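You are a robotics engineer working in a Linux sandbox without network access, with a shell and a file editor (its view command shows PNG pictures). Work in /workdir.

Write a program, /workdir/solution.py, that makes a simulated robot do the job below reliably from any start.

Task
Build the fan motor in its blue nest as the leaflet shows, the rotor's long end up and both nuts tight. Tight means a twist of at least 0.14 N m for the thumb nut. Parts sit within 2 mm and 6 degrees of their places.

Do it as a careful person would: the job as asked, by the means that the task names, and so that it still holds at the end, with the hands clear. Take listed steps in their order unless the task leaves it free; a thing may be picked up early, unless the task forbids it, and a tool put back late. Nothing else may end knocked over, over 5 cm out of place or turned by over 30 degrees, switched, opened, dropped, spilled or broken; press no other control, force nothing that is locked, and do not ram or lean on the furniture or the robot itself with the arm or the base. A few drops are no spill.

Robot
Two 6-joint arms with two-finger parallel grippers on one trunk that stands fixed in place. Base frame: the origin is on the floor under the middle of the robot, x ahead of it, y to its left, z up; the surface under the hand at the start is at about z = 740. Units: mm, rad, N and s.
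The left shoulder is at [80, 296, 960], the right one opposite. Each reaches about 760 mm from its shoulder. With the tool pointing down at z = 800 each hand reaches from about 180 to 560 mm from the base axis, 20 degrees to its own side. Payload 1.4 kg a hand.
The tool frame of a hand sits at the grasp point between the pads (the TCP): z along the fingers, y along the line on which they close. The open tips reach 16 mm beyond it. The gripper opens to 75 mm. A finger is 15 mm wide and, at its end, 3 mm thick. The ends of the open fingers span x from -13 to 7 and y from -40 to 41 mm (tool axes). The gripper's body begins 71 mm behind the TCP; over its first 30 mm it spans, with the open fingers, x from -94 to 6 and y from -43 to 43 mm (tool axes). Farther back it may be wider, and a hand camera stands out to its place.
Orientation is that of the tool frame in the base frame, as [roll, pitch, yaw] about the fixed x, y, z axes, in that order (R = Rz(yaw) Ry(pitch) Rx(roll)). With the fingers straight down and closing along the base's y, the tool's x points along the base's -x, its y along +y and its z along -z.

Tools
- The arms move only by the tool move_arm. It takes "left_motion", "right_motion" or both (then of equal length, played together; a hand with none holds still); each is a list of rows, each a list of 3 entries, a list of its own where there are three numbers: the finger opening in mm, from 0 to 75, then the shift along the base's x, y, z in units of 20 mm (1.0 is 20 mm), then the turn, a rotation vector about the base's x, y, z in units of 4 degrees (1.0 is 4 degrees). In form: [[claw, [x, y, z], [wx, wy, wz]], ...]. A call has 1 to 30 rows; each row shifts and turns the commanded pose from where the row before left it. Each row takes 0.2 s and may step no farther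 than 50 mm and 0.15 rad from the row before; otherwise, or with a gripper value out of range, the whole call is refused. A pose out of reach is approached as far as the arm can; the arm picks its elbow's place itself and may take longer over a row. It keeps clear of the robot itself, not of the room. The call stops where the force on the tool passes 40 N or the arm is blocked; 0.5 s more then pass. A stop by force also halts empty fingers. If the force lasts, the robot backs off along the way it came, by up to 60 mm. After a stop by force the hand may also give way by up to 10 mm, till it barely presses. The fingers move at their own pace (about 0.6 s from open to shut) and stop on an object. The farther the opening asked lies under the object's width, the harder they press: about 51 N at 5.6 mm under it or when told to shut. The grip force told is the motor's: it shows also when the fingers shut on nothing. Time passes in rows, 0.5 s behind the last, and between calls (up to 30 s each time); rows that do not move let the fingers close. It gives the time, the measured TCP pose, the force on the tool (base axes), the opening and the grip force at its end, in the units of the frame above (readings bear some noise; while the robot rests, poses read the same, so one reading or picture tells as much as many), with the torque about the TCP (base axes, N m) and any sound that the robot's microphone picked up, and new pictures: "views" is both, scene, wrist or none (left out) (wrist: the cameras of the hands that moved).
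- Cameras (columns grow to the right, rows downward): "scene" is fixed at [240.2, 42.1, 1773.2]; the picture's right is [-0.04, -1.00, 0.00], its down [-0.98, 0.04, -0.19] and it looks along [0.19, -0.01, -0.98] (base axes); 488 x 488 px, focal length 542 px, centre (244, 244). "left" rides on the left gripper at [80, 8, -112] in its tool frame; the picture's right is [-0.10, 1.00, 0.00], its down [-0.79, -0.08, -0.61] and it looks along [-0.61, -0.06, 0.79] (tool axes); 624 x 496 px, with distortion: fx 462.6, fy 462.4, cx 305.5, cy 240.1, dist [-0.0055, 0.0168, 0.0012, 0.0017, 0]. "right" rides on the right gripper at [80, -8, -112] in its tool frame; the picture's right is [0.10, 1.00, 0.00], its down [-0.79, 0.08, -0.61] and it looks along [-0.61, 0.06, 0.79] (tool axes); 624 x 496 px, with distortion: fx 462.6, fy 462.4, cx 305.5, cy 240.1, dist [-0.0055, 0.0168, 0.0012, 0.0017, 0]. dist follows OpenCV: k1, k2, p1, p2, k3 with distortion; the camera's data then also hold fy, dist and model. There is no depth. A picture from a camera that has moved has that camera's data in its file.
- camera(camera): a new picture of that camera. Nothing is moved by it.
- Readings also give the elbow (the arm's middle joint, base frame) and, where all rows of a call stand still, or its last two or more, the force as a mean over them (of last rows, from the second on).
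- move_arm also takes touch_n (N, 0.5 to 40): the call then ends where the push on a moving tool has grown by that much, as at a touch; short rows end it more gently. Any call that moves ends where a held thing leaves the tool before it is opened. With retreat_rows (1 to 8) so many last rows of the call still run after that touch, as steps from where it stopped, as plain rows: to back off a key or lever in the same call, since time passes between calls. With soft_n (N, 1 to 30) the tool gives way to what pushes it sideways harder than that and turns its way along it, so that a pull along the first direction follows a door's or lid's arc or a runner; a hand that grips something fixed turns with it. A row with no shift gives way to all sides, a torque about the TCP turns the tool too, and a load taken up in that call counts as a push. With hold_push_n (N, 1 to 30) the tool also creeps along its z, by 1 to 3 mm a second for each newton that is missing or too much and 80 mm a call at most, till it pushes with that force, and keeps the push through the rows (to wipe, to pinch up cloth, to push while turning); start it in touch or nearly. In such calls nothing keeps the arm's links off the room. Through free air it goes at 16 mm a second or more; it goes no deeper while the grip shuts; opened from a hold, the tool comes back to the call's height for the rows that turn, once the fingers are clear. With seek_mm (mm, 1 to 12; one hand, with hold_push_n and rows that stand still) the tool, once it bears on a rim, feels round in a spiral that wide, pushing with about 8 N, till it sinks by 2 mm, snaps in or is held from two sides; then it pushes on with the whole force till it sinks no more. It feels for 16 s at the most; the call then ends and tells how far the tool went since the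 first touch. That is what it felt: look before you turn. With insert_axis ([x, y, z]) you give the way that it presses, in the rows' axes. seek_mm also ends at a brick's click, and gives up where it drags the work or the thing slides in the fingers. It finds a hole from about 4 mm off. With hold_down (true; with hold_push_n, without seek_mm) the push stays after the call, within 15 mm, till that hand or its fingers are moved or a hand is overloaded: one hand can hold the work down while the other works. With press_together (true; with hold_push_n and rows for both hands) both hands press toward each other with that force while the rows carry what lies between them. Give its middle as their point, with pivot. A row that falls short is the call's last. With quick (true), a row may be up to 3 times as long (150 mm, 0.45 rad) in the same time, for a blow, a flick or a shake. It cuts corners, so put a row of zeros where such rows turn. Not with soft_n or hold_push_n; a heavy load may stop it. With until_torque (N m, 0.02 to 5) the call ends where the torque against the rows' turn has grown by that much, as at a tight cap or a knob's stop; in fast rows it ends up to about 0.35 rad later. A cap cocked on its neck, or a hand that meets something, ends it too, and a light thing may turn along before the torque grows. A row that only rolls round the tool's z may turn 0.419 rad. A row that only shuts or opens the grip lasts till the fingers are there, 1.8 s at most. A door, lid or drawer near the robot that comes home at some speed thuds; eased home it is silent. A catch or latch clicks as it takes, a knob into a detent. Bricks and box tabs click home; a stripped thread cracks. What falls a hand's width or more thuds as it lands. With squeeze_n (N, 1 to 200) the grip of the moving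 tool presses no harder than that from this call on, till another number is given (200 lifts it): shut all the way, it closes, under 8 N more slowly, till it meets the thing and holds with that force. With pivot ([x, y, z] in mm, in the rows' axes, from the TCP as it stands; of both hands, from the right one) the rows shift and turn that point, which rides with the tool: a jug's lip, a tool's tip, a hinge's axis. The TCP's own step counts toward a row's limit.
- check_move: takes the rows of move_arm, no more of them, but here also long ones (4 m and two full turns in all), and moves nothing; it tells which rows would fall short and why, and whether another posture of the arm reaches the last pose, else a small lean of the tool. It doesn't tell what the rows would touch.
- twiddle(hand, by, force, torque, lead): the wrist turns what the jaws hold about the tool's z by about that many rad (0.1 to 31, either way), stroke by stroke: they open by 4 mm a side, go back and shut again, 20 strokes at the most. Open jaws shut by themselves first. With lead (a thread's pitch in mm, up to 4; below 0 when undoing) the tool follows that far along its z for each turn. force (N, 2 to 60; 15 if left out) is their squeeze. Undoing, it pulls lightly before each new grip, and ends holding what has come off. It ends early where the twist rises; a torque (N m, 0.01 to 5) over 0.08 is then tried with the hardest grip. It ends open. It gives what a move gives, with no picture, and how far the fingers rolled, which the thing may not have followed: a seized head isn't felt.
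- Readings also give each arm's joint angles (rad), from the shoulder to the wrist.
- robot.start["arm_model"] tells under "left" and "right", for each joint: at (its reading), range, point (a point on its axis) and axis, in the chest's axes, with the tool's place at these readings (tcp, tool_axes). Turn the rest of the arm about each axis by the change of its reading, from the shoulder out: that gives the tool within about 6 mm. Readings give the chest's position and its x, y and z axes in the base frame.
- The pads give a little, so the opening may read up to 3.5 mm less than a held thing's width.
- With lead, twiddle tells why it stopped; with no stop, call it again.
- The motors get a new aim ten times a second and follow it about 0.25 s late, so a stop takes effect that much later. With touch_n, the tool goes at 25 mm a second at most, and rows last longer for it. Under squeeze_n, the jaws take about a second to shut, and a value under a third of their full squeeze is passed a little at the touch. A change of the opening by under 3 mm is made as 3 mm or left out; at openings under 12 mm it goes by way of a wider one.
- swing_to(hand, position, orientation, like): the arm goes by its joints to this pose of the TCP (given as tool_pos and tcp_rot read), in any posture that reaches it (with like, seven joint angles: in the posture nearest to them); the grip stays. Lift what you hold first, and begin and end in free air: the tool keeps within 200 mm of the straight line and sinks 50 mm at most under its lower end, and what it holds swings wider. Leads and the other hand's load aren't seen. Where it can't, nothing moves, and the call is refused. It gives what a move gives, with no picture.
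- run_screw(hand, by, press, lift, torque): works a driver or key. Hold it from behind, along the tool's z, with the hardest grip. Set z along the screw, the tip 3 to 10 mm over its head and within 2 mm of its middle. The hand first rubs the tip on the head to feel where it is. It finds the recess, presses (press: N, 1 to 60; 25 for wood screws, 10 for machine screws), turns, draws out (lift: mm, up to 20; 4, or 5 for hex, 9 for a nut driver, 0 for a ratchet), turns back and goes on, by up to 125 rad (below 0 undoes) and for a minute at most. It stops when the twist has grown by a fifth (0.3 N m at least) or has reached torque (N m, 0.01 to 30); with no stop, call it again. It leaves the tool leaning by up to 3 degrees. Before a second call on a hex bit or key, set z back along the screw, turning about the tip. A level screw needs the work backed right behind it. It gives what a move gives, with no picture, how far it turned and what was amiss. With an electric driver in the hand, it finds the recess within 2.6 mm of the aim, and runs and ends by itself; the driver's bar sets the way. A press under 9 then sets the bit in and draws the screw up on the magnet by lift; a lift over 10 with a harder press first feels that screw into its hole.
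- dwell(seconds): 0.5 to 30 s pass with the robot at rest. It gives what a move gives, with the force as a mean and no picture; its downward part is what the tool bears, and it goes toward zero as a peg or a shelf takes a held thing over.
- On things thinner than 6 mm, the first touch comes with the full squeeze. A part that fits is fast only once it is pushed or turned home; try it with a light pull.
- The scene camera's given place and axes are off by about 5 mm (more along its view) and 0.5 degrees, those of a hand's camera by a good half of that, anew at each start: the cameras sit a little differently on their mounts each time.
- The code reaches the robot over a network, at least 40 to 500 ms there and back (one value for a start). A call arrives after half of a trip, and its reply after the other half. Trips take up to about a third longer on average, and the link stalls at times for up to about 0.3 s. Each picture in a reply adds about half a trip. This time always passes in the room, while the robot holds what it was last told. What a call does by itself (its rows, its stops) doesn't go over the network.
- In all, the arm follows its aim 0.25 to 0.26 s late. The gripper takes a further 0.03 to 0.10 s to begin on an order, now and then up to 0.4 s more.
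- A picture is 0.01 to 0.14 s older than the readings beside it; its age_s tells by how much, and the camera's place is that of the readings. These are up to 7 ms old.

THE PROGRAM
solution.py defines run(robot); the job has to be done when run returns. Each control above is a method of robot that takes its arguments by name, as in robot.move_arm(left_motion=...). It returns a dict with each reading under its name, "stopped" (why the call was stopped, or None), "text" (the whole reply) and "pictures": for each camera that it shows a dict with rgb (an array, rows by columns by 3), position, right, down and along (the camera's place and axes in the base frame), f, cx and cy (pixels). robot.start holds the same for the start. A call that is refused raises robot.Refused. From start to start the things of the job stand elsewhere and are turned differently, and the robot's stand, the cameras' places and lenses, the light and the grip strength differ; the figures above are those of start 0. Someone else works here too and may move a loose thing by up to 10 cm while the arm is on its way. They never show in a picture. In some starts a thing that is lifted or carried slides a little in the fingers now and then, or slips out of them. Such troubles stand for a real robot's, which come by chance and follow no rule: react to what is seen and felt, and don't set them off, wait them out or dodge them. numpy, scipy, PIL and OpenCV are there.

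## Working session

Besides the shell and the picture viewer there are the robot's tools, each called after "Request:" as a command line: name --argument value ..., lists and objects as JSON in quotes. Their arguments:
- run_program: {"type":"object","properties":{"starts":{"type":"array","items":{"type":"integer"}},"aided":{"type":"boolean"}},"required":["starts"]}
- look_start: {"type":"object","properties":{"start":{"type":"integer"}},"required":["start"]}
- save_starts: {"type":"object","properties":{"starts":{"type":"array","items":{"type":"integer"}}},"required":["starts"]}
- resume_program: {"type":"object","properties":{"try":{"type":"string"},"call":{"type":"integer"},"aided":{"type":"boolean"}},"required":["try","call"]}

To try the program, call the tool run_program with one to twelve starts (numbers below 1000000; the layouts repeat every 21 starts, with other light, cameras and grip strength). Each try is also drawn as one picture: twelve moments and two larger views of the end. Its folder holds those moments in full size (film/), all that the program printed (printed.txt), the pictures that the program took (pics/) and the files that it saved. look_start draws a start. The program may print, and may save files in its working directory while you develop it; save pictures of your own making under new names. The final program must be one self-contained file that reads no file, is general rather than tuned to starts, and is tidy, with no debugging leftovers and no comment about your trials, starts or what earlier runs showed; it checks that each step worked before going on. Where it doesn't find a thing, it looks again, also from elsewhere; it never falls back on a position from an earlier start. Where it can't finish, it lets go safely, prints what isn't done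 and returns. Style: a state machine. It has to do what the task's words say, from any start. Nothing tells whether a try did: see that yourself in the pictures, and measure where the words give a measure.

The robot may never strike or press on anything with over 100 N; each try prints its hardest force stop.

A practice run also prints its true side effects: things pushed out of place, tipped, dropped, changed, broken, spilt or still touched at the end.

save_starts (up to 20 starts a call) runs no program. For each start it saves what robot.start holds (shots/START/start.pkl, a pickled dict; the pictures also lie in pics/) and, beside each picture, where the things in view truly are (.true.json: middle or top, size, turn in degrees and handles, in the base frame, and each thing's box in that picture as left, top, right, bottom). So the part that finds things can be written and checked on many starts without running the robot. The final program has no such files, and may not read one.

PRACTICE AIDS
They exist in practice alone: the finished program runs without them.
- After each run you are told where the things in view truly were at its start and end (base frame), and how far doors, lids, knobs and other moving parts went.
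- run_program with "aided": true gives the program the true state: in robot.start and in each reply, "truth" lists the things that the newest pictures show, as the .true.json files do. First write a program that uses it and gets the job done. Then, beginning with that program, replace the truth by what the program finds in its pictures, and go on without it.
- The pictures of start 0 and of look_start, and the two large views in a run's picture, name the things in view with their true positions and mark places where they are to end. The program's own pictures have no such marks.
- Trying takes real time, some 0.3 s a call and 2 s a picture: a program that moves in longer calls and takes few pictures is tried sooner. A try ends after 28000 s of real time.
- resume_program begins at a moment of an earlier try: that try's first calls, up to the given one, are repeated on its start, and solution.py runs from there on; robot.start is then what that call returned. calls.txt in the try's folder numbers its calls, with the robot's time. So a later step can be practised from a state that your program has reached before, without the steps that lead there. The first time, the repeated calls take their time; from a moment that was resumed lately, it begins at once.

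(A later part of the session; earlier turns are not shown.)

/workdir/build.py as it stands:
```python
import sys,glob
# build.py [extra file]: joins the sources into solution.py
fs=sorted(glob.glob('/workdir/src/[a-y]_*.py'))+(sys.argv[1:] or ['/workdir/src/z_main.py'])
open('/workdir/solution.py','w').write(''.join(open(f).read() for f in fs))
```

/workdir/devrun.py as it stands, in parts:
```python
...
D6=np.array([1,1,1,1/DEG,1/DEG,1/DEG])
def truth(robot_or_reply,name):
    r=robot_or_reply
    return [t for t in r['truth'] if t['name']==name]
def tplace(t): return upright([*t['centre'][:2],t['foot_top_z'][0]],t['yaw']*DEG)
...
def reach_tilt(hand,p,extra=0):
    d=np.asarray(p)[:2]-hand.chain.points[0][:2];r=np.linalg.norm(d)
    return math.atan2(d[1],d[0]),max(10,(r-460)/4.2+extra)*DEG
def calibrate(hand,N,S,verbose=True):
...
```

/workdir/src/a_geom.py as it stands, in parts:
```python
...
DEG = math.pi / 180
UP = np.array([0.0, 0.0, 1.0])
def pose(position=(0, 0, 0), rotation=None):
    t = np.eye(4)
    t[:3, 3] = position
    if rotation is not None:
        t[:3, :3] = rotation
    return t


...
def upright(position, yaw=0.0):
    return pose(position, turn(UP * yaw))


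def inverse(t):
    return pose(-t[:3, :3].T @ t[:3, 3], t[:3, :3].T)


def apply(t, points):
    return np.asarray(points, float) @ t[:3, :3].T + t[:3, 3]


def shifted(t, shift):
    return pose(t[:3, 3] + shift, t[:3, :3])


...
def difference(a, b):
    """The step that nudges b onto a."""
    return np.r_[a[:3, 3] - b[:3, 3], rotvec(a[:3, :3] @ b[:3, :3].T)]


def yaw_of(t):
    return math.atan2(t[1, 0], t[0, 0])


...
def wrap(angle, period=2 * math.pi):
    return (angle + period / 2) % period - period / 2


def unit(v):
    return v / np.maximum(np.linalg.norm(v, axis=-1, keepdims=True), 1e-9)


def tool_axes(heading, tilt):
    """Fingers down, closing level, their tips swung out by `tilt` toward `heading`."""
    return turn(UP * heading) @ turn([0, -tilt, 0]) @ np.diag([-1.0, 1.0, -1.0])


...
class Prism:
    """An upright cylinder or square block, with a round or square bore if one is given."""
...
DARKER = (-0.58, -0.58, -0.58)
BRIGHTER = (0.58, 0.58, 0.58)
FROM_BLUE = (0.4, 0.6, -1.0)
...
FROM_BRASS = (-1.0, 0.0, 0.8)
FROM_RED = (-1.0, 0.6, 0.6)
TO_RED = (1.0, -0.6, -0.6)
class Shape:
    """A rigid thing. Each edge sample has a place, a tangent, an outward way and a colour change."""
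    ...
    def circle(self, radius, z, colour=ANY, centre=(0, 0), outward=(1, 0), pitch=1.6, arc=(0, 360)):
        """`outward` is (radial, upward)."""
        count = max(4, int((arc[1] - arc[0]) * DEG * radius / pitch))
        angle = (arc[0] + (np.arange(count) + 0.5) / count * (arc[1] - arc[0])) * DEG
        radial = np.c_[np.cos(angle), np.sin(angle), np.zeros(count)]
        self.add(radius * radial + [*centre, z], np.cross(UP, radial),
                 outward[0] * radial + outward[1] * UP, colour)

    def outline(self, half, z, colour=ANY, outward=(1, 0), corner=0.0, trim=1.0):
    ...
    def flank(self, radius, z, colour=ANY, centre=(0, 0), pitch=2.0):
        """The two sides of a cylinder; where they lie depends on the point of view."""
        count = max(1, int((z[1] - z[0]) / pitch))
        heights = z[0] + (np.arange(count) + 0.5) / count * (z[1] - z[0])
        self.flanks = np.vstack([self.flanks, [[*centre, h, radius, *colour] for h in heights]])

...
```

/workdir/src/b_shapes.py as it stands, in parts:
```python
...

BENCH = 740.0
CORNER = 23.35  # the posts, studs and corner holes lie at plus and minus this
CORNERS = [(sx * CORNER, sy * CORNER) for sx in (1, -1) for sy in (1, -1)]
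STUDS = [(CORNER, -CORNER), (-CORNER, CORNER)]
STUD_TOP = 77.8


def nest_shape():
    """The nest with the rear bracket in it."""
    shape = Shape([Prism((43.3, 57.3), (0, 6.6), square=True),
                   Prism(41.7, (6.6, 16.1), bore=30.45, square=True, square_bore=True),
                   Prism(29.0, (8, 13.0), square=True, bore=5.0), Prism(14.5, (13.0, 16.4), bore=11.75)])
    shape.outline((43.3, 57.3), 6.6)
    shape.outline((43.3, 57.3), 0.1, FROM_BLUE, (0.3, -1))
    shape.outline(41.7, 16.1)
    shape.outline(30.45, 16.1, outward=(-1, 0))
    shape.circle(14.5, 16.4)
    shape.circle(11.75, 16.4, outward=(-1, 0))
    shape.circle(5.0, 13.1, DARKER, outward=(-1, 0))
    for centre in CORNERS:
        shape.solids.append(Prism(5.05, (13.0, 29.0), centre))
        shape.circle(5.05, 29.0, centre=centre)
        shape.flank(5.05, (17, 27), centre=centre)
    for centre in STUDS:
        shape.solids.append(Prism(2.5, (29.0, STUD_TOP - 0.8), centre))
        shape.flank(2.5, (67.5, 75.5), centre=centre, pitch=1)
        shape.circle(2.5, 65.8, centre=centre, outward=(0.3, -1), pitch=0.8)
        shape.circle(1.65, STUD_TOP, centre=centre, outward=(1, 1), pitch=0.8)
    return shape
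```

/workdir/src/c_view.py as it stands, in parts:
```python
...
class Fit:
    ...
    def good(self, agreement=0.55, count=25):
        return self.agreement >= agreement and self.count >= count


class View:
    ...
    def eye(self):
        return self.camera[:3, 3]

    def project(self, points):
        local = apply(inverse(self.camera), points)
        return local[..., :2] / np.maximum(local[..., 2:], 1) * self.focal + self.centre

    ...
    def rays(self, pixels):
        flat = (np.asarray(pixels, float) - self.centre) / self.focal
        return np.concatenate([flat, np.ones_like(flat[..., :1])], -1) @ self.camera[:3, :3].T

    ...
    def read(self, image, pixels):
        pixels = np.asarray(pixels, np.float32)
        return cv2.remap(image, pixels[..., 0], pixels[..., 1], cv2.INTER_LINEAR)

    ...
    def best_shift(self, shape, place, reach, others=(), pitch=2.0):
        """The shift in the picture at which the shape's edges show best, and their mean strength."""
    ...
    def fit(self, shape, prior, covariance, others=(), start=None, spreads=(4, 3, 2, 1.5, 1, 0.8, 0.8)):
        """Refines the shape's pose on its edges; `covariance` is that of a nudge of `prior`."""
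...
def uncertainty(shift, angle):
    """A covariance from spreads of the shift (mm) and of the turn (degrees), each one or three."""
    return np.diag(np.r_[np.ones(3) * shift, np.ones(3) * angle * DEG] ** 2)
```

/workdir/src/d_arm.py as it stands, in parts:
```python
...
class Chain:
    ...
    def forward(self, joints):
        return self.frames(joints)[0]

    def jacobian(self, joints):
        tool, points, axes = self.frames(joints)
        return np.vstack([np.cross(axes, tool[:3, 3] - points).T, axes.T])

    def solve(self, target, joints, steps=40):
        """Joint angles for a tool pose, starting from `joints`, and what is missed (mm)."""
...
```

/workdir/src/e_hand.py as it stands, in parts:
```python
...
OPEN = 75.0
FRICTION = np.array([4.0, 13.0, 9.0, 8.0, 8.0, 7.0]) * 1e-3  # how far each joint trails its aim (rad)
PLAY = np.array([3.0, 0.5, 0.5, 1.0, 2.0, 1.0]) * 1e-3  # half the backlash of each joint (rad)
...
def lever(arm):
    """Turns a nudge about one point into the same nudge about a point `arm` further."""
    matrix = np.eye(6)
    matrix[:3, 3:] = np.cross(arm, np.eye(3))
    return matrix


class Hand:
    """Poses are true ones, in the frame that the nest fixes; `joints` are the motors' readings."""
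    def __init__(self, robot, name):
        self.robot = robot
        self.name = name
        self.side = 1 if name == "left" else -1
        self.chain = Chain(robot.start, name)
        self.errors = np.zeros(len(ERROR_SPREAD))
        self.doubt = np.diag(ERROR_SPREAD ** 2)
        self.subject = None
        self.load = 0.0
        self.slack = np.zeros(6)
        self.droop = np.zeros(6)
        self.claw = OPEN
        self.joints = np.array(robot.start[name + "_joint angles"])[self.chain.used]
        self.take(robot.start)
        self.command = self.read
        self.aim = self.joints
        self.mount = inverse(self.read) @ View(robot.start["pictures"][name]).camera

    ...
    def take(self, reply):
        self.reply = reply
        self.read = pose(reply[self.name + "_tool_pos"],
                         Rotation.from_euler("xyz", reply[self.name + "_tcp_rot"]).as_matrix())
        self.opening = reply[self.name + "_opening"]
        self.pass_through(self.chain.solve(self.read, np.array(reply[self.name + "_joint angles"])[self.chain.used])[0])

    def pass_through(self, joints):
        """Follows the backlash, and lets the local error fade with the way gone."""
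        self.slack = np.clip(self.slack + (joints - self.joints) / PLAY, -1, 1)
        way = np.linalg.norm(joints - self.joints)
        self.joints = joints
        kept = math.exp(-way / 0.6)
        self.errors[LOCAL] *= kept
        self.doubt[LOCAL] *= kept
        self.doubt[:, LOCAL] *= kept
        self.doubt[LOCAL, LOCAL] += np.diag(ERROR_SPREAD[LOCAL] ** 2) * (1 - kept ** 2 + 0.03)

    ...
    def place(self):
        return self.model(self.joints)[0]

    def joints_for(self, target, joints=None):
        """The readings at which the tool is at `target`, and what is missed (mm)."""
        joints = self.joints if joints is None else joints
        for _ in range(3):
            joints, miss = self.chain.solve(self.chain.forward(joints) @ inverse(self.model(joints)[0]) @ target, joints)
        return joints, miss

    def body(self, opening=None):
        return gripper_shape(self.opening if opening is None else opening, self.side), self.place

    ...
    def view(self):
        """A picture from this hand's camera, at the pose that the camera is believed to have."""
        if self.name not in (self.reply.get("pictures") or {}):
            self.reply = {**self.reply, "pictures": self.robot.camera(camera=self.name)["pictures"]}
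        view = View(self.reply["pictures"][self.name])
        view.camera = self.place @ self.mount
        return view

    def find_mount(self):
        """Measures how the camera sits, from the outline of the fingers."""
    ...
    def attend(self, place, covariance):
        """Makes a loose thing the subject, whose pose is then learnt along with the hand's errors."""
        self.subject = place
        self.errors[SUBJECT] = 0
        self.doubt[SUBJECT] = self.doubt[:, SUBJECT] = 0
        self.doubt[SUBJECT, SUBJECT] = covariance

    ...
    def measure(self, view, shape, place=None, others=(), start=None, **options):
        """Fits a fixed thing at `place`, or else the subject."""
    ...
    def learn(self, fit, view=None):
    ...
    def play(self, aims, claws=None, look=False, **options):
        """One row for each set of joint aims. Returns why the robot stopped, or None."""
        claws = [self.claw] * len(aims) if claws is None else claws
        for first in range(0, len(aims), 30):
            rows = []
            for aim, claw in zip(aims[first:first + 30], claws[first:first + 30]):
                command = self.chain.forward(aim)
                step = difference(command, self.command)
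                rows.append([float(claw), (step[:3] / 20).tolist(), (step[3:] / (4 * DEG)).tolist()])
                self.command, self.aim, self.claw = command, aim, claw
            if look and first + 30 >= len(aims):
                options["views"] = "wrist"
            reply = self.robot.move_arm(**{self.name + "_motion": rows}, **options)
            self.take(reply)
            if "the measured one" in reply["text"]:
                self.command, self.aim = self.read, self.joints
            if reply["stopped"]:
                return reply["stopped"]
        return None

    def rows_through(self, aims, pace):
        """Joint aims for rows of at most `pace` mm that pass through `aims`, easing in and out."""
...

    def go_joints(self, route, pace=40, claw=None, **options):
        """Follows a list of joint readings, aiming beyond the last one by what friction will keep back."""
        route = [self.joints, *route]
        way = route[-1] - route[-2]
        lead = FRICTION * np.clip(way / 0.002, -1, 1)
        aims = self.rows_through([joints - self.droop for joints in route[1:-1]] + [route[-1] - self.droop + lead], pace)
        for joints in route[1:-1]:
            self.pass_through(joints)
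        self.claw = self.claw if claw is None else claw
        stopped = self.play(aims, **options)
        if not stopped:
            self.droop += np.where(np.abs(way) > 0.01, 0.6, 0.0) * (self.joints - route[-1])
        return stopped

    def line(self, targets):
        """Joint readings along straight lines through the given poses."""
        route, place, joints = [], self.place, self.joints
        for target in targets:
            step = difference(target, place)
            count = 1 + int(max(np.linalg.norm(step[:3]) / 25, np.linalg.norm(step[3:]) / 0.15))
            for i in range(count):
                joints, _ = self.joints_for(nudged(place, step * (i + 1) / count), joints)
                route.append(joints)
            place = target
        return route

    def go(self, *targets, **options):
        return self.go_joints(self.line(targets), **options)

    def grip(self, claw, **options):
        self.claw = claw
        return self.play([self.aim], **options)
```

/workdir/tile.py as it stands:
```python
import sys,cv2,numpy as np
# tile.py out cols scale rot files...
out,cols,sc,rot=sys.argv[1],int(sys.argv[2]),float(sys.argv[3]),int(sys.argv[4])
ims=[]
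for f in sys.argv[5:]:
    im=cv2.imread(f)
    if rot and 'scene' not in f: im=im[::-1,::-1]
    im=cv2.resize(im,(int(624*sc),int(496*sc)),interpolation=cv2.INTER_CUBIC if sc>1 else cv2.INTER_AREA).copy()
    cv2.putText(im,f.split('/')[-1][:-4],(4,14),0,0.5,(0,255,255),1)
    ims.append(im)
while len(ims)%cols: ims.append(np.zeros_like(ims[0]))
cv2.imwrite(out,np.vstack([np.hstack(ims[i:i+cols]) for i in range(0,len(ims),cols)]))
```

```bash
cd /workdir && python - <<'E'
s=open('src/b_shapes.py').read()
i=s.index("BENCH = 740.0")
s=s[:i]+'''BENCH = 740.0
CORNER = 23.25  # the posts, studs and corner holes lie at plus and minus this
CORNERS = [(sx * CORNER, sy * CORNER) for sx in (1, -1) for sy in (1, -1)]
STUDS = [(CORNER, -CORNER), (-CORNER, CORNER)]
STUD_TOP = 78.5


def nest_shape():
    """The nest with the rear bracket in it."""
    shape = Shape([Prism((43.1, 57.05), (0, 7.65), square=True),
                   Prism(41.5, (7.65, 17.1), bore=30.3, square=True, square_bore=True),
                   Prism(29.0, (8, 14.0), square=True, bore=5.0), Prism(14.4, (14.0, 17.4), bore=11.7)])
    shape.outline((43.1, 57.05), 7.65)
    shape.outline((43.1, 57.05), 1.2, FROM_BLUE, (0.3, -1))
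    shape.outline(41.5, 17.1)
    shape.outline(30.3, 17.1, outward=(-1, 0))
    shape.circle(14.4, 17.4)
    shape.circle(11.7, 17.4, outward=(-1, 0))
    shape.circle(5.0, 14.1, DARKER, outward=(-1, 0))
    for centre in CORNERS:
        shape.solids.append(Prism(5.03, (14.0, 29.95), centre))
        shape.circle(5.03, 29.95, centre=centre)
        shape.flank(5.03, (18, 28), centre=centre)
    for centre in STUDS:
        shape.solids.append(Prism(2.5, (29.95, STUD_TOP - 0.8), centre))
        shape.flank(2.5, (68.3, 76.2), centre=centre, pitch=1)
        shape.circle(2.5, 66.6, centre=centre, outward=(0.3, -1), pitch=0.8)
        shape.circle(1.65, STUD_TOP, centre=centre, outward=(1, 1), pitch=0.8)
    return shape


def bearing_shape():
    shape = Shape([Prism(10.6, (0, 6.4), bore=4.6)])
    shape.circle(11.1, 6.56, pitch=1.3)
    shape.circle(10.95, 0, outward=(0.3, -1), pitch=2.5)
    shape.flank(10.95, (1, 6))
    shape.circle(9.08, 7, FROM_RED, pitch=1.3)
    shape.circle(6.21, 7, TO_RED, pitch=1.3)
    shape.circle(3.96, 6.3, DARKER, outward=(-1, 0), pitch=1.3)
    return shape


def rounded_slab(half, z, bore=0.0):
    return [Prism((half, 23), z, square=True, bore=bore), Prism((23, half), z, square=True, bore=bore),
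            *(Prism(half - CORNER, z, centre) for centre in CORNERS)]


def stator_shape():
    shape = Shape([*rounded_slab(28.3, (8.2, 27.7), 18.2), Prism(24.8, (0, 35.2), bore=19.6)])
    shape.outline(28.65, 27.9, corner=5.6)
    shape.outline(28.65, 8.05, outward=(0.3, -1), corner=5.6)
    for centre in CORNERS:
        shape.circle(2.87, 27.9, DARKER, centre, (-1, 0), pitch=1.5)
        shape.flank(5.5, (10, 26), centre=centre)
    shape.circle(25.25, 35.6, FROM_COPPER, pitch=2.5)
    shape.circle(19.3, 35.6, FROM_COPPER, outward=(-1, 0), pitch=2.5)
    shape.circle(24.95, 28.0, FROM_COPPER, outward=(0.3, -1), pitch=2.5)
    shape.flank(24.95, (29, 35), FROM_COPPER)
    shape.circle(17.7, 27.9, DARKER, outward=(-1, 0), pitch=2.5)
    return shape


def rotor_shape():
    shape = Shape([Prism(17.1, (20.4, 39.6)), Prism(5.6, (11, 48.5)), Prism(3.5, (0, 92))])
    shape.circle(17.6, 39.9, DARKER)
    shape.circle(17.4, 36.8, DARKER, outward=(0.3, -1))
    shape.circle(17.4, 23.0, BRIGHTER, outward=(0.3, -1))
    shape.circle(17.4, 20.0, outward=(0.3, -1))
    shape.flank(17.4, (24, 36), BRIGHTER)
    shape.circle(6.0, 48.8)
    shape.flank(6.0, (42, 48))
    shape.flank(3.8, (51, 91))
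    shape.flank(3.8, (1, 10))
    return shape


def bracket_shape():
    shape = Shape([*rounded_slab(28.7, (16.2, 19.8)), Prism(11.5, (19, 23.3), bore=5.3), Prism(14, (13, 17))])
    shape.outline(29.15, 20.0, corner=6.3)
    shape.outline(29.15, 16.05, outward=(0.3, -1), corner=6.3)
    for centre in CORNERS:
        shape.solids.append(Prism(5.2, (0, 16.2), centre))
        shape.circle(2.85, 20.0, DARKER, centre, (-1, 0), pitch=1.5)
        shape.flank(5.5, (1, 15), centre=centre)
        shape.circle(5.5, 0, centre=centre, outward=(0.3, -1))
    shape.circle(11.9, 23.55)
    shape.circle(11.9, 20.1, outward=(0.3, -1))
    shape.circle(5.05, 23.55, DARKER, outward=(-1, 0))
    return shape


def nut_shape():
    shape = Shape([Prism(8.5, (4.0, 11.5), bore=3), Prism(5.2, (0, 4.0))])
    shape.circle(8.99, 12, FROM_BRASS, pitch=1.2)
    shape.circle(8.99, 3.85, FROM_BRASS, outward=(0.3, -1), pitch=1.2)
    shape.flank(8.85, (4.5, 11), FROM_BRASS, pitch=1)
    shape.circle(2.76, 11.87, DARKER, outward=(-1, 0), pitch=1)
    shape.circle(5.5, 0, FROM_BRASS, outward=(0.3, -1), pitch=1.2)
    return shape
'''
open('src/b_shapes.py','w').write(s)
s=open('src/a_geom.py').read()
s=s.replace("FROM_RED =","FROM_COPPER = (-1.0, 0.2, 0.6)\nFROM_RED =")
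open('src/a_geom.py','w').write(s)
E
cat >> devrun.py <<'E'
class Recorder:
    """Logs every call and reply (without pixels)."""
    def __init__(s,robot):
        s.robot=robot;s.Refused=robot.Refused;s.start=robot.start;s.log=[('start',{},s.slim(robot.start))];s.n=0
    def slim(s,r):
        r=dict(r)
        if r.get('pictures'): r['pictures']={k:{a:b for a,b in p.items() if a!='rgb'} for k,p in r['pictures'].items()}
        return r
    def __getattr__(s,name):
        if name.startswith('__'): raise AttributeError(name)
        def call(**kw):
            r=getattr(s.robot,name)(**kw);s.n+=1;s.log.append((name,kw,s.slim(r)));return r
        return call
    def save(s): pickle.dump(s.log,open('calls.pkl','wb'))
SH={'ball bearing':bearing_shape(),'thumb nut':nut_shape(),'wound stator':stator_shape(),'rotor':rotor_shape(),'front motor bracket':bracket_shape()}
def run(robot):
    rec=Recorder(robot)
    try: main(rec)
    finally: rec.save()
E
cat > exp3.py <<'E'
def main(robot):
    L=Hand(robot,'left');R=Hand(robot,'right')
    R.go(pose([300,-400,980],tool_axes(0,0)))
    np.set_printoptions(precision=1)
    for T,pace in [(pose([520,100,860],tool_axes(-.4,.5)),40),(pose([520,100,830],tool_axes(.1,.4)),40),(pose([520,100,860],tool_axes(-.4,.7)),40),(pose([500,130,830],tool_axes(-.4,.3)),20),(pose([503,128,825],tool_axes(-.4,.3)),20),(pose([500,130,830],tool_axes(-.4,.3)),20)]:
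        q0=L.joints;L.go(T,pace=pace);print('way',(L.joints-q0)*1e3)
        for k in range(4):
            print('  ',L.reply['time_s'],(L.joints-L.aim)*1e3,L.read[:3,3]);L.play([L.aim])
E
python build.py devrun.py exp3.py
```

```text
(no output)
```

Request:
run_program --starts '[0]' --aided true

```text
start 0: the program ran to its end; ended at 32 s after 31 calls; force stops 0; side effects: none; picture: runs/008_start0/film.png
truly, at the start (base frame, mm): ball bearing middle [375.0, 290.0, 743.0], turned 59.0 degrees; ball bearing middle [471.0, 242.0, 743.0], turned 153.0 degrees; wound stator middle [564.0, 305.0, 758.0], turned -24.0 degrees; rotor middle [667.0, 159.0, 786.0], turned -28.0 degrees; front motor bracket middle [454.0, -231.0, 752.0], turned 71.0 degrees; thumb nut middle [640.0, 85.0, 746.0], turned -143.0 degrees; thumb nut middle [513.0, -36.0, 746.0], turned 20.0 degrees; rear motor bracket middle [535.0, 90.0, 783.0], turned -90.0 degrees
truly, at the end (base frame, mm): ball bearing middle [375.0, 290.0, 743.0], turned 59.0 degrees; ball bearing middle [471.0, 242.0, 743.0], turned 153.0 degrees; wound stator middle [564.0, 305.0, 758.0], turned -24.0 degrees; rotor middle [667.0, 159.0, 786.0], turned -28.0 degrees; front motor bracket middle [454.0, -231.0, 752.0], turned 71.0 degrees; thumb nut middle [640.0, 85.0, 746.0], turned -143.0 degrees; thumb nut middle [513.0, -36.0, 746.0], turned 20.0 degrees; rear motor bracket middle [535.0, 90.0, 783.0], turned -90.0 degrees; motor leaflet middle [810.0, 169.0, 873.0], turned -88.0 degrees
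way [ 206.8  549.  -138.6 -900.3    9.6 -190.1]
   5.1 [-6.7 -6.7 -4.  19.4  8.3  8.9] [521.2 100.1 860.6]
   5.9 [-7.6 -6.8 -3.7 19.3  5.9  8.1] [521.2 100.2 860.6]
   6.7 [-7.6 -6.8 -3.7 19.3  5.9  8.1] [521.2 100.2 860.6]
   7.5 [-7.6 -6.8 -3.7 19.3  5.9  8.1] [521.2 100.2 860.6]
way [  24.8  138.  -144.6  151.7  197.8  483.9]
   9.9 [ -7.3 -15.1  12.1  -8.3  -5.3  -8.8] [519.7 101.1 830. ]
   10.7 [ -5.9 -14.5   9.6  -6.1  -4.6  -9.3] [519.6 100.5 830.3]
   11.5 [ -5.9 -14.5   9.6  -6.1  -4.6  -9.3] [519.6 100.5 830.3]
   12.3 [ -5.9 -14.5   9.6  -6.1  -4.6  -9.3] [519.6 100.5 830.3]
way [ -19.2 -266.2  451.2 -526.4 -191.  -485. ]
   14.9 [  4.8  22.3 -19.5  16.8   9.9   6.8] [520.   98.3 857.9]
   15.7 [  4.6  22.7 -18.8  15.7  11.4   7.4] [520.1  98.6 857.6]
   16.5 [  4.6  22.7 -18.8  15.7  11.4   7.4] [520.1  98.6 857.6]
   17.3 [  4.6  22.7 -18.8  15.7  11.4   7.4] [520.1  98.6 857.6]
way [ -48.7  210.5 -365.7  546.4  -24.1  -39. ]
   20.3 [  6.1 -12.2   9.   -5.    7.2   8.9] [499.4 130.3 830.4]
   21.1 [  5.5 -11.2   5.7  -0.7   7.1   8.3] [499.4 130.6 830.7]
   21.9 [  5.5 -11.2   5.7  -0.7   7.1   8.3] [499.4 130.6 830.7]
   22.7 [  5.5 -11.2   5.7  -0.7   7.1   8.3] [499.4 130.6 830.7]
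way [  1.8  21.9 -12.6 -11.5   7.4   0.8]
   24.3 [  1.3 -13.5  14.    4.8   0.8   5.2] [503.2 129.5 824.5]
   25.1 [  1.7 -13.7  14.    5.    1.    5.7] [503.1 129.3 824.6]
   25.8 [  1.7 -13.7  14.    5.    1.    5.7] [503.1 129.3 824.6]
   26.6 [  1.7 -13.7  14.    5.    1.    5.7] [503.1 129.3 824.6]
way [-1.9 -5.6  1.2 11.7 -8.1 -3.8]
   28.4 [  2.6  25.6 -14.   -2.5   4.    6.6] [500.7 129.9 826.5]
   29.2 [  2.4  25.6 -13.6  -2.9   4.    6.4] [500.7 130.  826.4]
   30.0 [  2.4  25.6 -13.6  -2.9   4.    6.4] [500.7 130.  826.4]
   30.8 [  2.4  25.6 -13.6  -2.9   4.    6.4] [500.7 130.  826.4]
```

```bash
cd /workdir && python - <<'E'
s=open('src/e_hand.py').read()
s=s.replace("FRICTION = np.array([4.0, 13.0, 9.0, 8.0, 8.0, 7.0]) * 1e-3","FRICTION = np.array([5.0, 15.0, 12.0, 8.0, 7.5, 7.5]) * 1e-3")
s=s.replace("        self.droop = np.zeros(6)\n","        self.droop = np.zeros(6)\n        self.friction = FRICTION.copy()\n")
a=s.index("        self.pass_through(self.chain.solve(self.read");b=s.index("    def pass_through")
s=s[:a]+'''        joints = np.array(reply[self.name + "_joint angles"])[self.chain.used]
        weights = np.array([5.0] * 3 + [0.7e3] * 3)  # against the noise of the joints' own readings
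        slopes = self.chain.jacobian(joints) * weights[:, None]
        miss = difference(self.read, self.chain.forward(joints)) * weights
        self.pass_through(joints + np.linalg.solve(slopes.T @ slopes + 1e6 * np.eye(6), slopes.T @ miss))

'''+s[b:]
s=s.replace('''        claws = [self.claw] * len(aims) if claws is None else claws
''','''        claws = [self.claw] * len(aims) if claws is None else claws
        if look:
            aims, claws = [*aims, aims[-1]], [*claws, claws[-1]]
''')
a=s.index("    def go_joints");b=s.index("    def line")
s=s[:a]+'''    def go_joints(self, route, pace=40, claw=None, **options):
        """Follows a list of joint readings, aiming beyond the last one by what friction will keep back."""
        route = [self.joints, *route]
        way = route[-1] - route[-2]
        lead = np.where(np.abs(way) > 1e-4, np.sign(way), 0)
        aims = [joints - self.droop for joints in route[1:]]
        aims[-1] = aims[-1] + lead * self.friction
        aims = self.rows_through(aims, pace)
        for joints in route[1:-1]:
            self.pass_through(joints)
        self.claw = self.claw if claw is None else claw
        stopped = self.play(aims, **options)
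        if not stopped and self.free:
            surprise = np.clip(self.joints - route[-1], -0.02, 0.02) * np.abs(lead)
            stuck = np.abs(self.joints - route[-2]) < 1e-3
            surprise = np.where(stuck, -lead * np.maximum(np.abs(way), 2.5e-3), surprise)
            self.droop += 0.4 * surprise
            self.friction = np.clip(self.friction - 0.25 * surprise * lead, 0.5 * FRICTION, 2 * FRICTION)
        return stopped

'''+s[b:]
s=s.replace("        self.load = 0.0\n","        self.load = 0.0\n        self.free = True\n")
open('src/e_hand.py','w').write(s)
E
cat >> devrun.py <<'E'
class P(pickle.Pickler):
    def persistent_id(s,o): return 'robot' if isinstance(o,Recorder) else None
def freeze(o):
    if isinstance(o,(list,tuple)): return type(o)(freeze(x) for x in o)
    if isinstance(o,dict): return {k:freeze(v) for k,v in o.items() if k not in('pictures',)}
    if isinstance(o,Recorder): return ('__robot__',)
    if type(o).__module__ not in('builtins','numpy') and hasattr(o,'__dict__'): return ('__obj__',type(o).__name__,freeze(o.__dict__))
    return o
def thaw(o,robot):
    if isinstance(o,tuple) and len(o) and isinstance(o[0],str):
        if o[0]=='__robot__': return robot
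        if o[0]=='__obj__':
            x=object.__new__(globals()[o[1]]);x.__dict__.update(thaw(o[2],robot));return x
    if isinstance(o,(list,tuple)): return type(o)(thaw(x,robot) for x in o)
    if isinstance(o,dict): return {k:thaw(v,robot) for k,v in o.items()}
    return o
def keep(robot,tag,state):
    pickle.dump(freeze(state),open(f'state_{tag}.pkl','wb'));print('KEPT',tag,'call',robot.n)
def restore(robot,run,tag): return thaw(pickle.load(open(f'/workdir/runs/{run}/state_{tag}.pkl','rb')),robot)
def aim_at(v,S,p,h,reach,G):
    c=apply(p,[0,0,h]);sh,sc=v.best_shift(S,p,reach,G,pitch=max(1,reach/20))
    return shifted(p,(unit(v.rays(v.project(c)+sh))-unit(v.rays(v.project(c))))*np.linalg.norm(c-v.eye))
# name: height of the lowest finger corner, how far the axis lies ahead of it, width, mass
GR={'ball bearing':(2.5,2,22,.012),'thumb nut':(4.5,2,18,.018),'wound stator':(11,6,58,.35),'rotor':(58,4,8,.17),'front motor bracket':(8,5,58,.05)}
def grasp_pose(name,p,heading,tilt):
    z,ahead,w,m=GR[name];R=tool_axes(heading,tilt)
    corner=p[:3,3]+UP*z-ahead*np.array([math.cos(heading),math.sin(heading),0])
    return pose(corner-R@[6.5,0,16.4],R)
def see(hand,name,reach=0):
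    S=SH[name];v=hand.view();h={'rotor':35,'wound stator':28,'front motor bracket':20}.get(name,8)
    st=aim_at(v,S,hand.subject,h,reach,[hand.body()]) if reach else None
    ft=hand.measure(v,S,start=st)
    print('  see',round(ft.agreement,2),ft.count,ft.step*D6,end=' ')
    if ft.good(): hand.learn(ft,v)
    print(hand.subject[:3,3])
def in_hand(hand,name,held,cov=None,others=()):
    v=hand.view();T=hand.place;R=np.kron(np.eye(2),T[:3,:3])
    cov=uncertainty([1.5,.7,1.5],[.5,1.5,.5]) if cov is None else cov
    ft=v.fit(SH[name],T@held,R@cov@R.T,[hand.body(),*others])
    new=inverse(T)@ft.place
    print('  held',round(ft.agreement,2),ft.count,'change',difference(new,held)*D6,'at',new[:3,3],'open',hand.opening)
    return new
def pick(hand,t,heading=None,tilt=None):
    name=t['name'];p=tplace(t);hd,tl=reach_tilt(hand,p[:3,3]);tilt=tl if tilt is None else tilt
    sq=GR[name][2]>50
    hand.attend(p,uncertainty([5,5,.1],[.05,.05,3 if sq else .01]))
    def G():
        h=hd if heading is None else heading
        if sq: h=h+wrap(yaw_of(hand.subject)-h,math.pi/2)
        return grasp_pose(name,hand.subject,h,tilt)
    op=min(75,GR[name][2]+22);tall=45 if name=='rotor' else 0
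    T=G();u=unit(T[:3,2]*[1,1,0])
    hand.go(pose([*hand.place[:2,3],900],hand.place[:3,:3]),pose([*(T[:3,3]-u*25)[:2],900],T[:3,:3]),shifted(T,UP*45-u*25),look=True)
    see(hand,name,30)
    hand.go(shifted(G(),UP*(25 if sq else 14)-u*(15 if tall else 3)),pace=20,claw=op,look=True);see(hand,name,8)
    hand.go(shifted(G(),UP*3),pace=10,look=True);see(hand,name)
    for k in range(4):
        print('  miss',difference(hand.place,G())*D6)
        if np.abs(difference(hand.place,G())[:3]).max()<1: break
        hand.go(G(),pace=10,look=True);see(hand,name)
    held=inverse(hand.place)@hand.subject;q0=hand.joints
    hand.grip(0,look=True);print('  closed',hand.opening,hand.reply[hand.name+'_finger_force'],(hand.joints-q0)*1e3)
    held=in_hand(hand,name,held);hand.load=GR[name][3];d0=hand.droop.copy()
    hand.go(shifted(hand.place,UP*25),pace=15,look=True);held=in_hand(hand,name,held)
    for dz in (20,-8,8,-8): T=shifted(hand.place,UP*dz);hand.go(T,pace=15);print('  lift miss',(hand.joints-hand.joints_for(T)[0])*1e3)
    print('  droop change',(hand.droop-d0)*1e3,'JtF',hand.chain.jacobian(hand.joints)[2]*-9.81e-3,hand.reply[hand.name+'_ft_force'])
    return held
def see_nest(hand,N,bodies,others=()):
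    v=hand.view();ft=hand.measure(v,nest_shape(),N,others=[*bodies,*others])
    print('  nest',round(ft.agreement,2),ft.count,ft.step*D6,end=' ')
    if ft.good(): hand.learn(ft,v)
def trim(hand,held,goal,N,name,others=(),tol=.3,tries=8):
    for k in range(tries):
        see_nest(hand,N,[(SH[name],hand.place@held)],others)
        part=hand.place@held;err=difference(goal,part);print('err',err*D6)
        J=(lever(part[:3,3]-hand.place[:3,3])@hand.chain.jacobian(hand.joints))[:2,3:5]
        dq=np.linalg.solve(J,err[:2]);act=np.abs(dq)*np.linalg.norm(J,axis=0)>tol
        if not act.any(): return
        q=hand.joints.copy();q[3:5]+=dq*act;hand.go_joints([q],look=True)
E
cat > exp4.py <<'E'
def main(robot):
    L=Hand(robot,'left');R=Hand(robot,'right')
    print(L.find_mount(),R.find_mount())
    tr=robot.start['truth']
    N=upright([*truth(robot.start,'rear motor bracket')[0]['centre'][:2],740]);S=nest_shape()
    R.go(pose([300,-400,980],tool_axes(0,0)))
    calibrate(R,N,S)
    R.go(shifted(R.place,UP*60),pose([300,-400,980],tool_axes(0,0)))
    calibrate(L,N,S)
    keep(robot,'cal',(L,R,tr,N))
    name='ball bearing'
    held=pick(L,truth(robot.start,name)[1],tilt=25*DEG)
    hd,tl=reach_tilt(L,N[:3,3])
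    yaw=yaw_of(L.place@held)+hd-math.atan2(L.place[1,2],L.place[0,2])
    goal=upright(N[:3,3]+UP*14,yaw)
    L.go(shifted(L.place,UP*60),shifted(goal,UP*85)@inverse(held),look=True)
    see_nest(L,N,[(SH[name],L.place@held)]);held=in_hand(L,name,held)
    L.go(shifted(goal,UP*25)@inverse(held),pace=20,look=True)
    see_nest(L,N,[(SH[name],L.place@held)]);held=in_hand(L,name,held)
    L.go(shifted(goal,UP*9)@inverse(held),pace=10,look=True)
    held=in_hand(L,name,held)
    trim(L,held,goal,N,name)
    keep(robot,'b1',(L,R,tr,N,held,goal))
E
python build.py devrun.py exp4.py
```

```text
(no output)
```

Request:
run_program --starts '[0]' --aided true

```text
start 0: the program ran to its end; ended at 61 s after 31 calls; force stops 0; side effects: mo bearing b is still touched; picture: runs/009_start0/film.png
truly, at the start (base frame, mm): ball bearing middle [375.0, 290.0, 743.0], turned 59.0 degrees; ball bearing middle [471.0, 242.0, 743.0], turned 153.0 degrees; wound stator middle [564.0, 305.0, 758.0], turned -24.0 degrees; rotor middle [667.0, 159.0, 786.0], turned -28.0 degrees; front motor bracket middle [454.0, -231.0, 752.0], turned 71.0 degrees; thumb nut middle [640.0, 85.0, 746.0], turned -143.0 degrees; thumb nut middle [513.0, -36.0, 746.0], turned 20.0 degrees; rear motor bracket middle [535.0, 90.0, 783.0], turned -90.0 degrees
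truly, at the end (base frame, mm): ball bearing middle [534.0, 90.0, 765.0], turned 137.0 degrees; wound stator middle [564.0, 305.0, 758.0], turned -24.0 degrees; rotor middle [667.0, 159.0, 786.0], turned -28.0 degrees; front motor bracket middle [454.0, -231.0, 752.0], turned 71.0 degrees; thumb nut middle [640.0, 85.0, 746.0], turned -143.0 degrees; thumb nut middle [513.0, -36.0, 746.0], turned 20.0 degrees; rear motor bracket middle [535.0, 90.0, 783.0], turned -90.0 degrees; motor leaflet middle [810.0, 169.0, 873.0], turned -88.0 degrees
s [-1.1  -0.89  0.4 ]
cal right 0.92 491 [-0.28  0.4  -0.49  0.01 -0.07  0.  ] miss [ 0.5   0.22 -0.42]
cal left 0.93 672 [  6.19 -10.36   4.49  -2.25  -2.53   0.55] miss [3.31 0.03 1.33]
cal left 0.94 644 [ 0.3  -1.09  1.65  0.03 -0.08  0.12] miss [-1.58 -0.06 -3.36]
cal left 0.94 641 [ 0.68  0.24  0.2   0.2  -0.34 -0.08] miss [-3.75 -0.84 -0.69]
cal left 0.95 637 [-1.39  0.21 -1.32  0.01  0.24  0.11] miss [ 0.02  1.84 -0.86]
cal left 0.92 592 [-0.51 -0.09  0.64 -0.05  0.03 -0.18] miss [ 0.01  0.1  -0.64]
cal left 0.93 652 [ 0.45 -0.73  0.53 -0.04 -0.12 -0.03] miss [ 0.13 -0.87  1.67]
KEPT cal call 14
  see 0.95 164 [ 0.73  2.06  0.67  0.01 -0.13 -0.01] [471.27 244.   740.  ]
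  see 0.93 164 [ 0.97  0.62  0.25 -0.04 -0.18 -0.01] [471.01 244.75 740.  ]
  see 0.94 164 [ 0.12 -0.37  0.06 -0.   -0.08 -0.  ] [470.93 244.85 740.  ]
  miss [-1.24 -0.62  3.13  0.1   0.41 -0.17]
  see 0.94 164 [ 0.17  0.15 -0.02  0.01 -0.06 -0.01] [470.75 244.83 739.99]
  miss [ 2.12 -0.14  0.41 -0.16 -0.59 -0.01]
  see 0.94 164 [ 0.54 -0.06  0.35  0.01 -0.13  0.  ] [470.5  244.79 739.99]
  miss [-2.42  0.45 -0.79 -0.01  0.6  -0.01]
  see 0.93 164 [ 0.11 -0.13  0.14 -0.01 -0.04 -0.  ] [470.51 244.84 739.99]
  miss [-0.14  0.12  0.14 -0.13  0.26  0.27]
  closed 20.4 51.0 [ 0.28  0.1   0.16 -4.77  0.11 -0.51]
  held 0.94 144 change [ 0.51  0.01 -0.2  -0.1  -0.33  0.05] at [ 6.08 -0.05 19.53] open 20.4
  held 0.93 146 change [ 0.14  0.03 -0.22 -0.08  0.05  0.03] at [ 6.22 -0.02 19.31] open 20.4
  lift miss [ 0.24 -0.51  0.96 -0.31  0.09  0.2 ]
  lift miss [ -0.08  -1.8    8.59 -13.63  -0.14  -0.06]
  lift miss [-0.12 -2.96  0.08  6.59 -0.75 -0.4 ]
  lift miss [ 0.12  3.09 -6.19 -2.57 -0.19 -0.04]
  droop change [-1.06  0.23  0.62 -4.8   1.   -2.15] JtF [ 0.    3.9   2.69  0.78  0.03 -0.01] [-4.2, 0.9, 1.8]
  nest 0.89 341 [ 0.11  0.23  0.46  0.02 -0.02  0.  ]   held 0.92 146 change [ 0.15  0.01 -0.25  0.01  0.13 -0.01] at [ 6.38 -0.   19.06] open 20.4
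  nest 0.91 518 [-0.44  0.03  0.04  0.02  0.03 -0.07]   held 0.9 146 change [-0.07 -0.02  0.13 -0.08 -0.05  0.04] at [ 6.3  -0.03 19.19] open 20.4
  held 0.9 146 change [ 0.    0.04  0.02 -0.06  0.05  0.03] at [ 6.31  0.01 19.21] open 20.4
  nest 0.92 533 [-0.08 -0.05  0.16 -0.02 -0.03 -0.01] err [ 0.72 -0.44 -7.77 -0.26 -0.4  -0.11]
  nest 0.91 532 [-0.1   0.2   0.01  0.02  0.    0.03] err [-2.26  0.94 -8.48  0.04  0.24 -0.08]
  nest 0.9 535 [ 0.16 -0.05  0.11 -0.01 -0.02  0.01] err [-0.03  0.01 -7.85 -0.16 -0.25 -0.06]
KEPT b1 call 31
```

```bash
cd /workdir && ls runs/009_start0/pics | tail -22 | tr '\n' ' '; P=runs/009_start0/pics; python tile.py tmp/t.png 3 1 1 $P/015_left.png $P/020_left.png $P/021_left.png $P/027_left.png $P/028_left.png $P/031_left.png
```

```text
022_left.json 022_left.png 024_left.json 024_left.png 025_left.json 025_left.png 026_left.json 026_left.png 027_left.json 027_left.png 029_left.json 029_left.png 035_left.json 035_left.png 036_left.json 036_left.png 038_left.json 038_left.png 039_left.json 039_left.png 040_left.json 040_left.png [ WARN:0@0.007] global loadsave.cpp:275 findDecoder imread_('runs/009_start0/pics/015_left.png'): can't open/read file: check file path/integrity
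Traceback (most recent call last):
  File "/workdir/tile.py", line 7, in <module>
    if rot and 'scene' not in f: im=im[::-1,::-1]
                                    ~~^^^^^^^^^^^
TypeError: 'NoneType' object is not subscriptable
```

View /workdir/tmp/t.png

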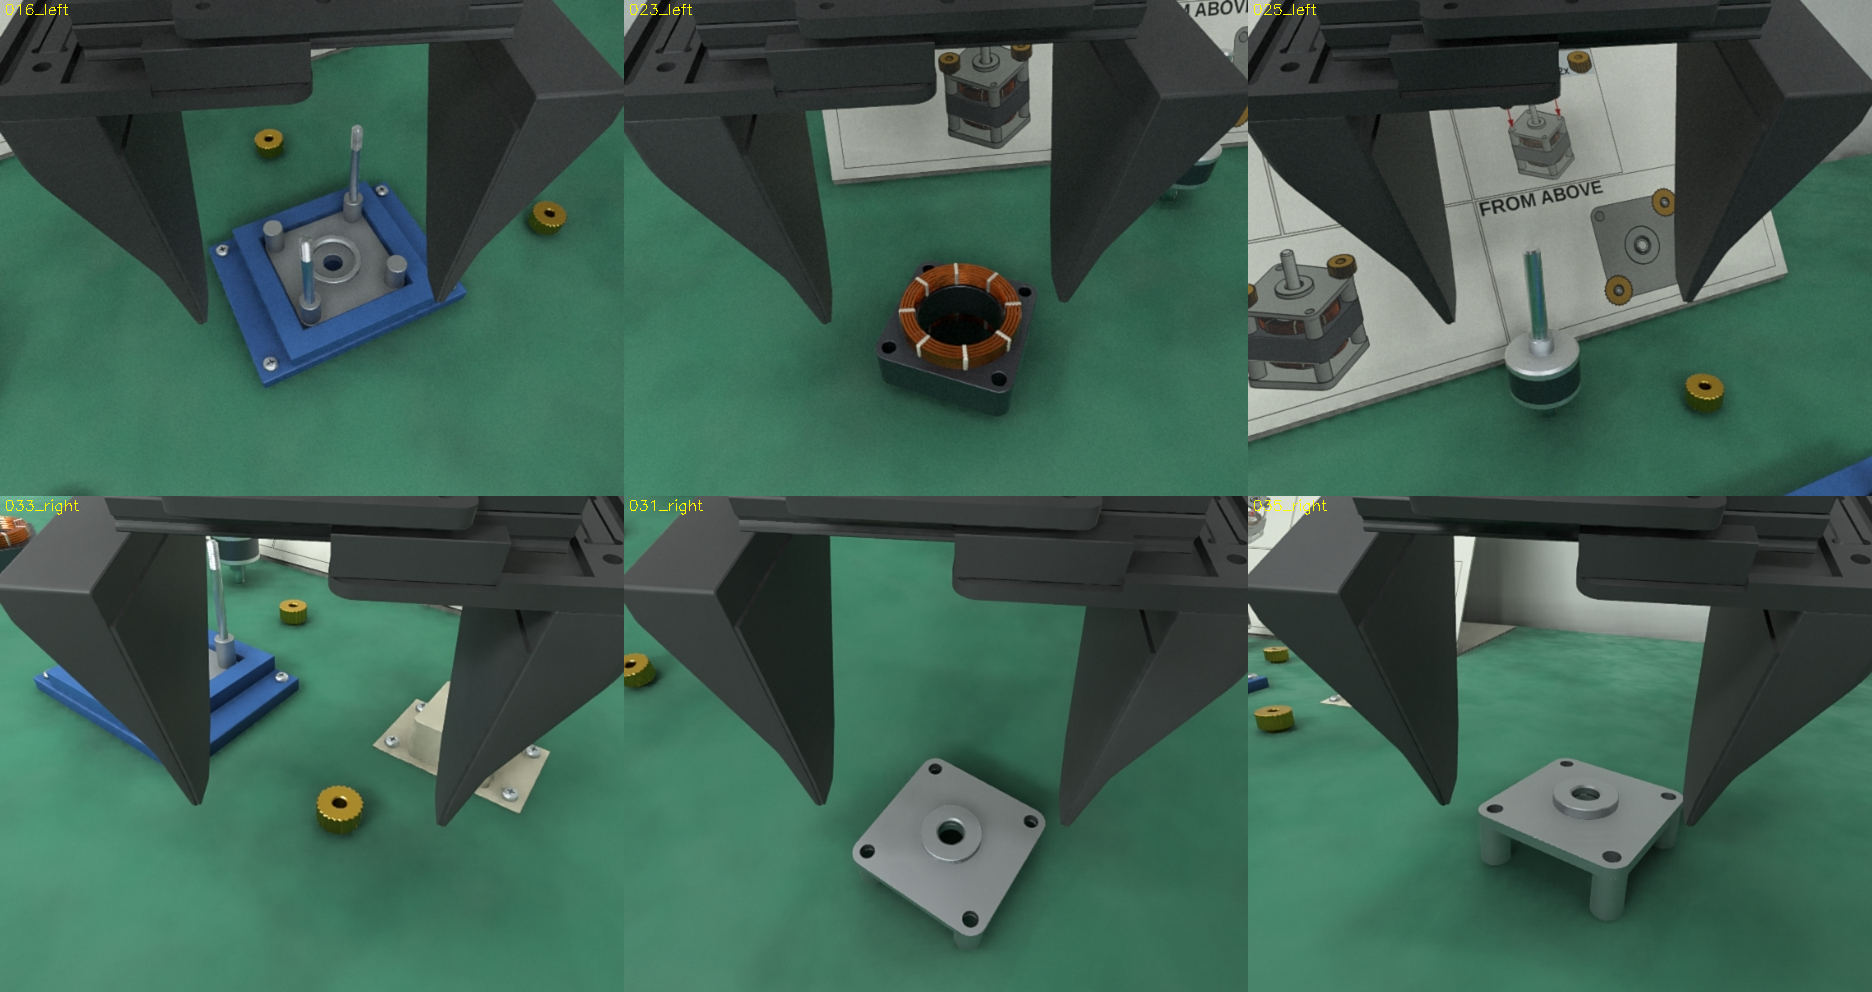

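```bash
cd /workdir && P=runs/009_start0/pics; ls $P/*.png | xargs -n1 basename | tr '\n' ' '; python - <<'E'
import pickle
L=pickle.load(open('/workdir/runs/009_start0/calls.pkl','rb'))
print([(i,n) for i,(n,k,r) in enumerate(L) if r.get('pictures')])
E
python tile.py tmp/t.png 3 1 1 $P/022_left.png $P/027_left.png $P/029_left.png $P/035_left.png $P/036_left.png $P/040_left.png
```

```text
000_left.png 000_right.png 000_scene.png 002_right.png 004_right.png 005_right.png 006_right.png 008_right.png 009_right.png 012_left.png 013_left.png 014_left.png 016_left.png 017_left.png 018_left.png 020_left.png 021_left.png 022_left.png 024_left.png 025_left.png 026_left.png 027_left.png 029_left.png 035_left.png 036_left.png 038_left.png 039_left.png 040_left.png [(0, 'start'), (2, 'move_arm'), (3, 'move_arm'), (4, 'move_arm'), (5, 'move_arm'), (6, 'move_arm'), (7, 'move_arm'), (9, 'move_arm'), (10, 'move_arm'), (11, 'move_arm'), (12, 'move_arm'), (13, 'move_arm'), (14, 'move_arm'), (15, 'move_arm'), (16, 'move_arm'), (17, 'move_arm'), (18, 'move_arm'), (19, 'move_arm'), (20, 'move_arm'), (21, 'move_arm'), (22, 'move_arm'), (27, 'move_arm'), (28, 'move_arm'), (29, 'move_arm'), (30, 'move_arm'), (31, 'move_arm')]
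```

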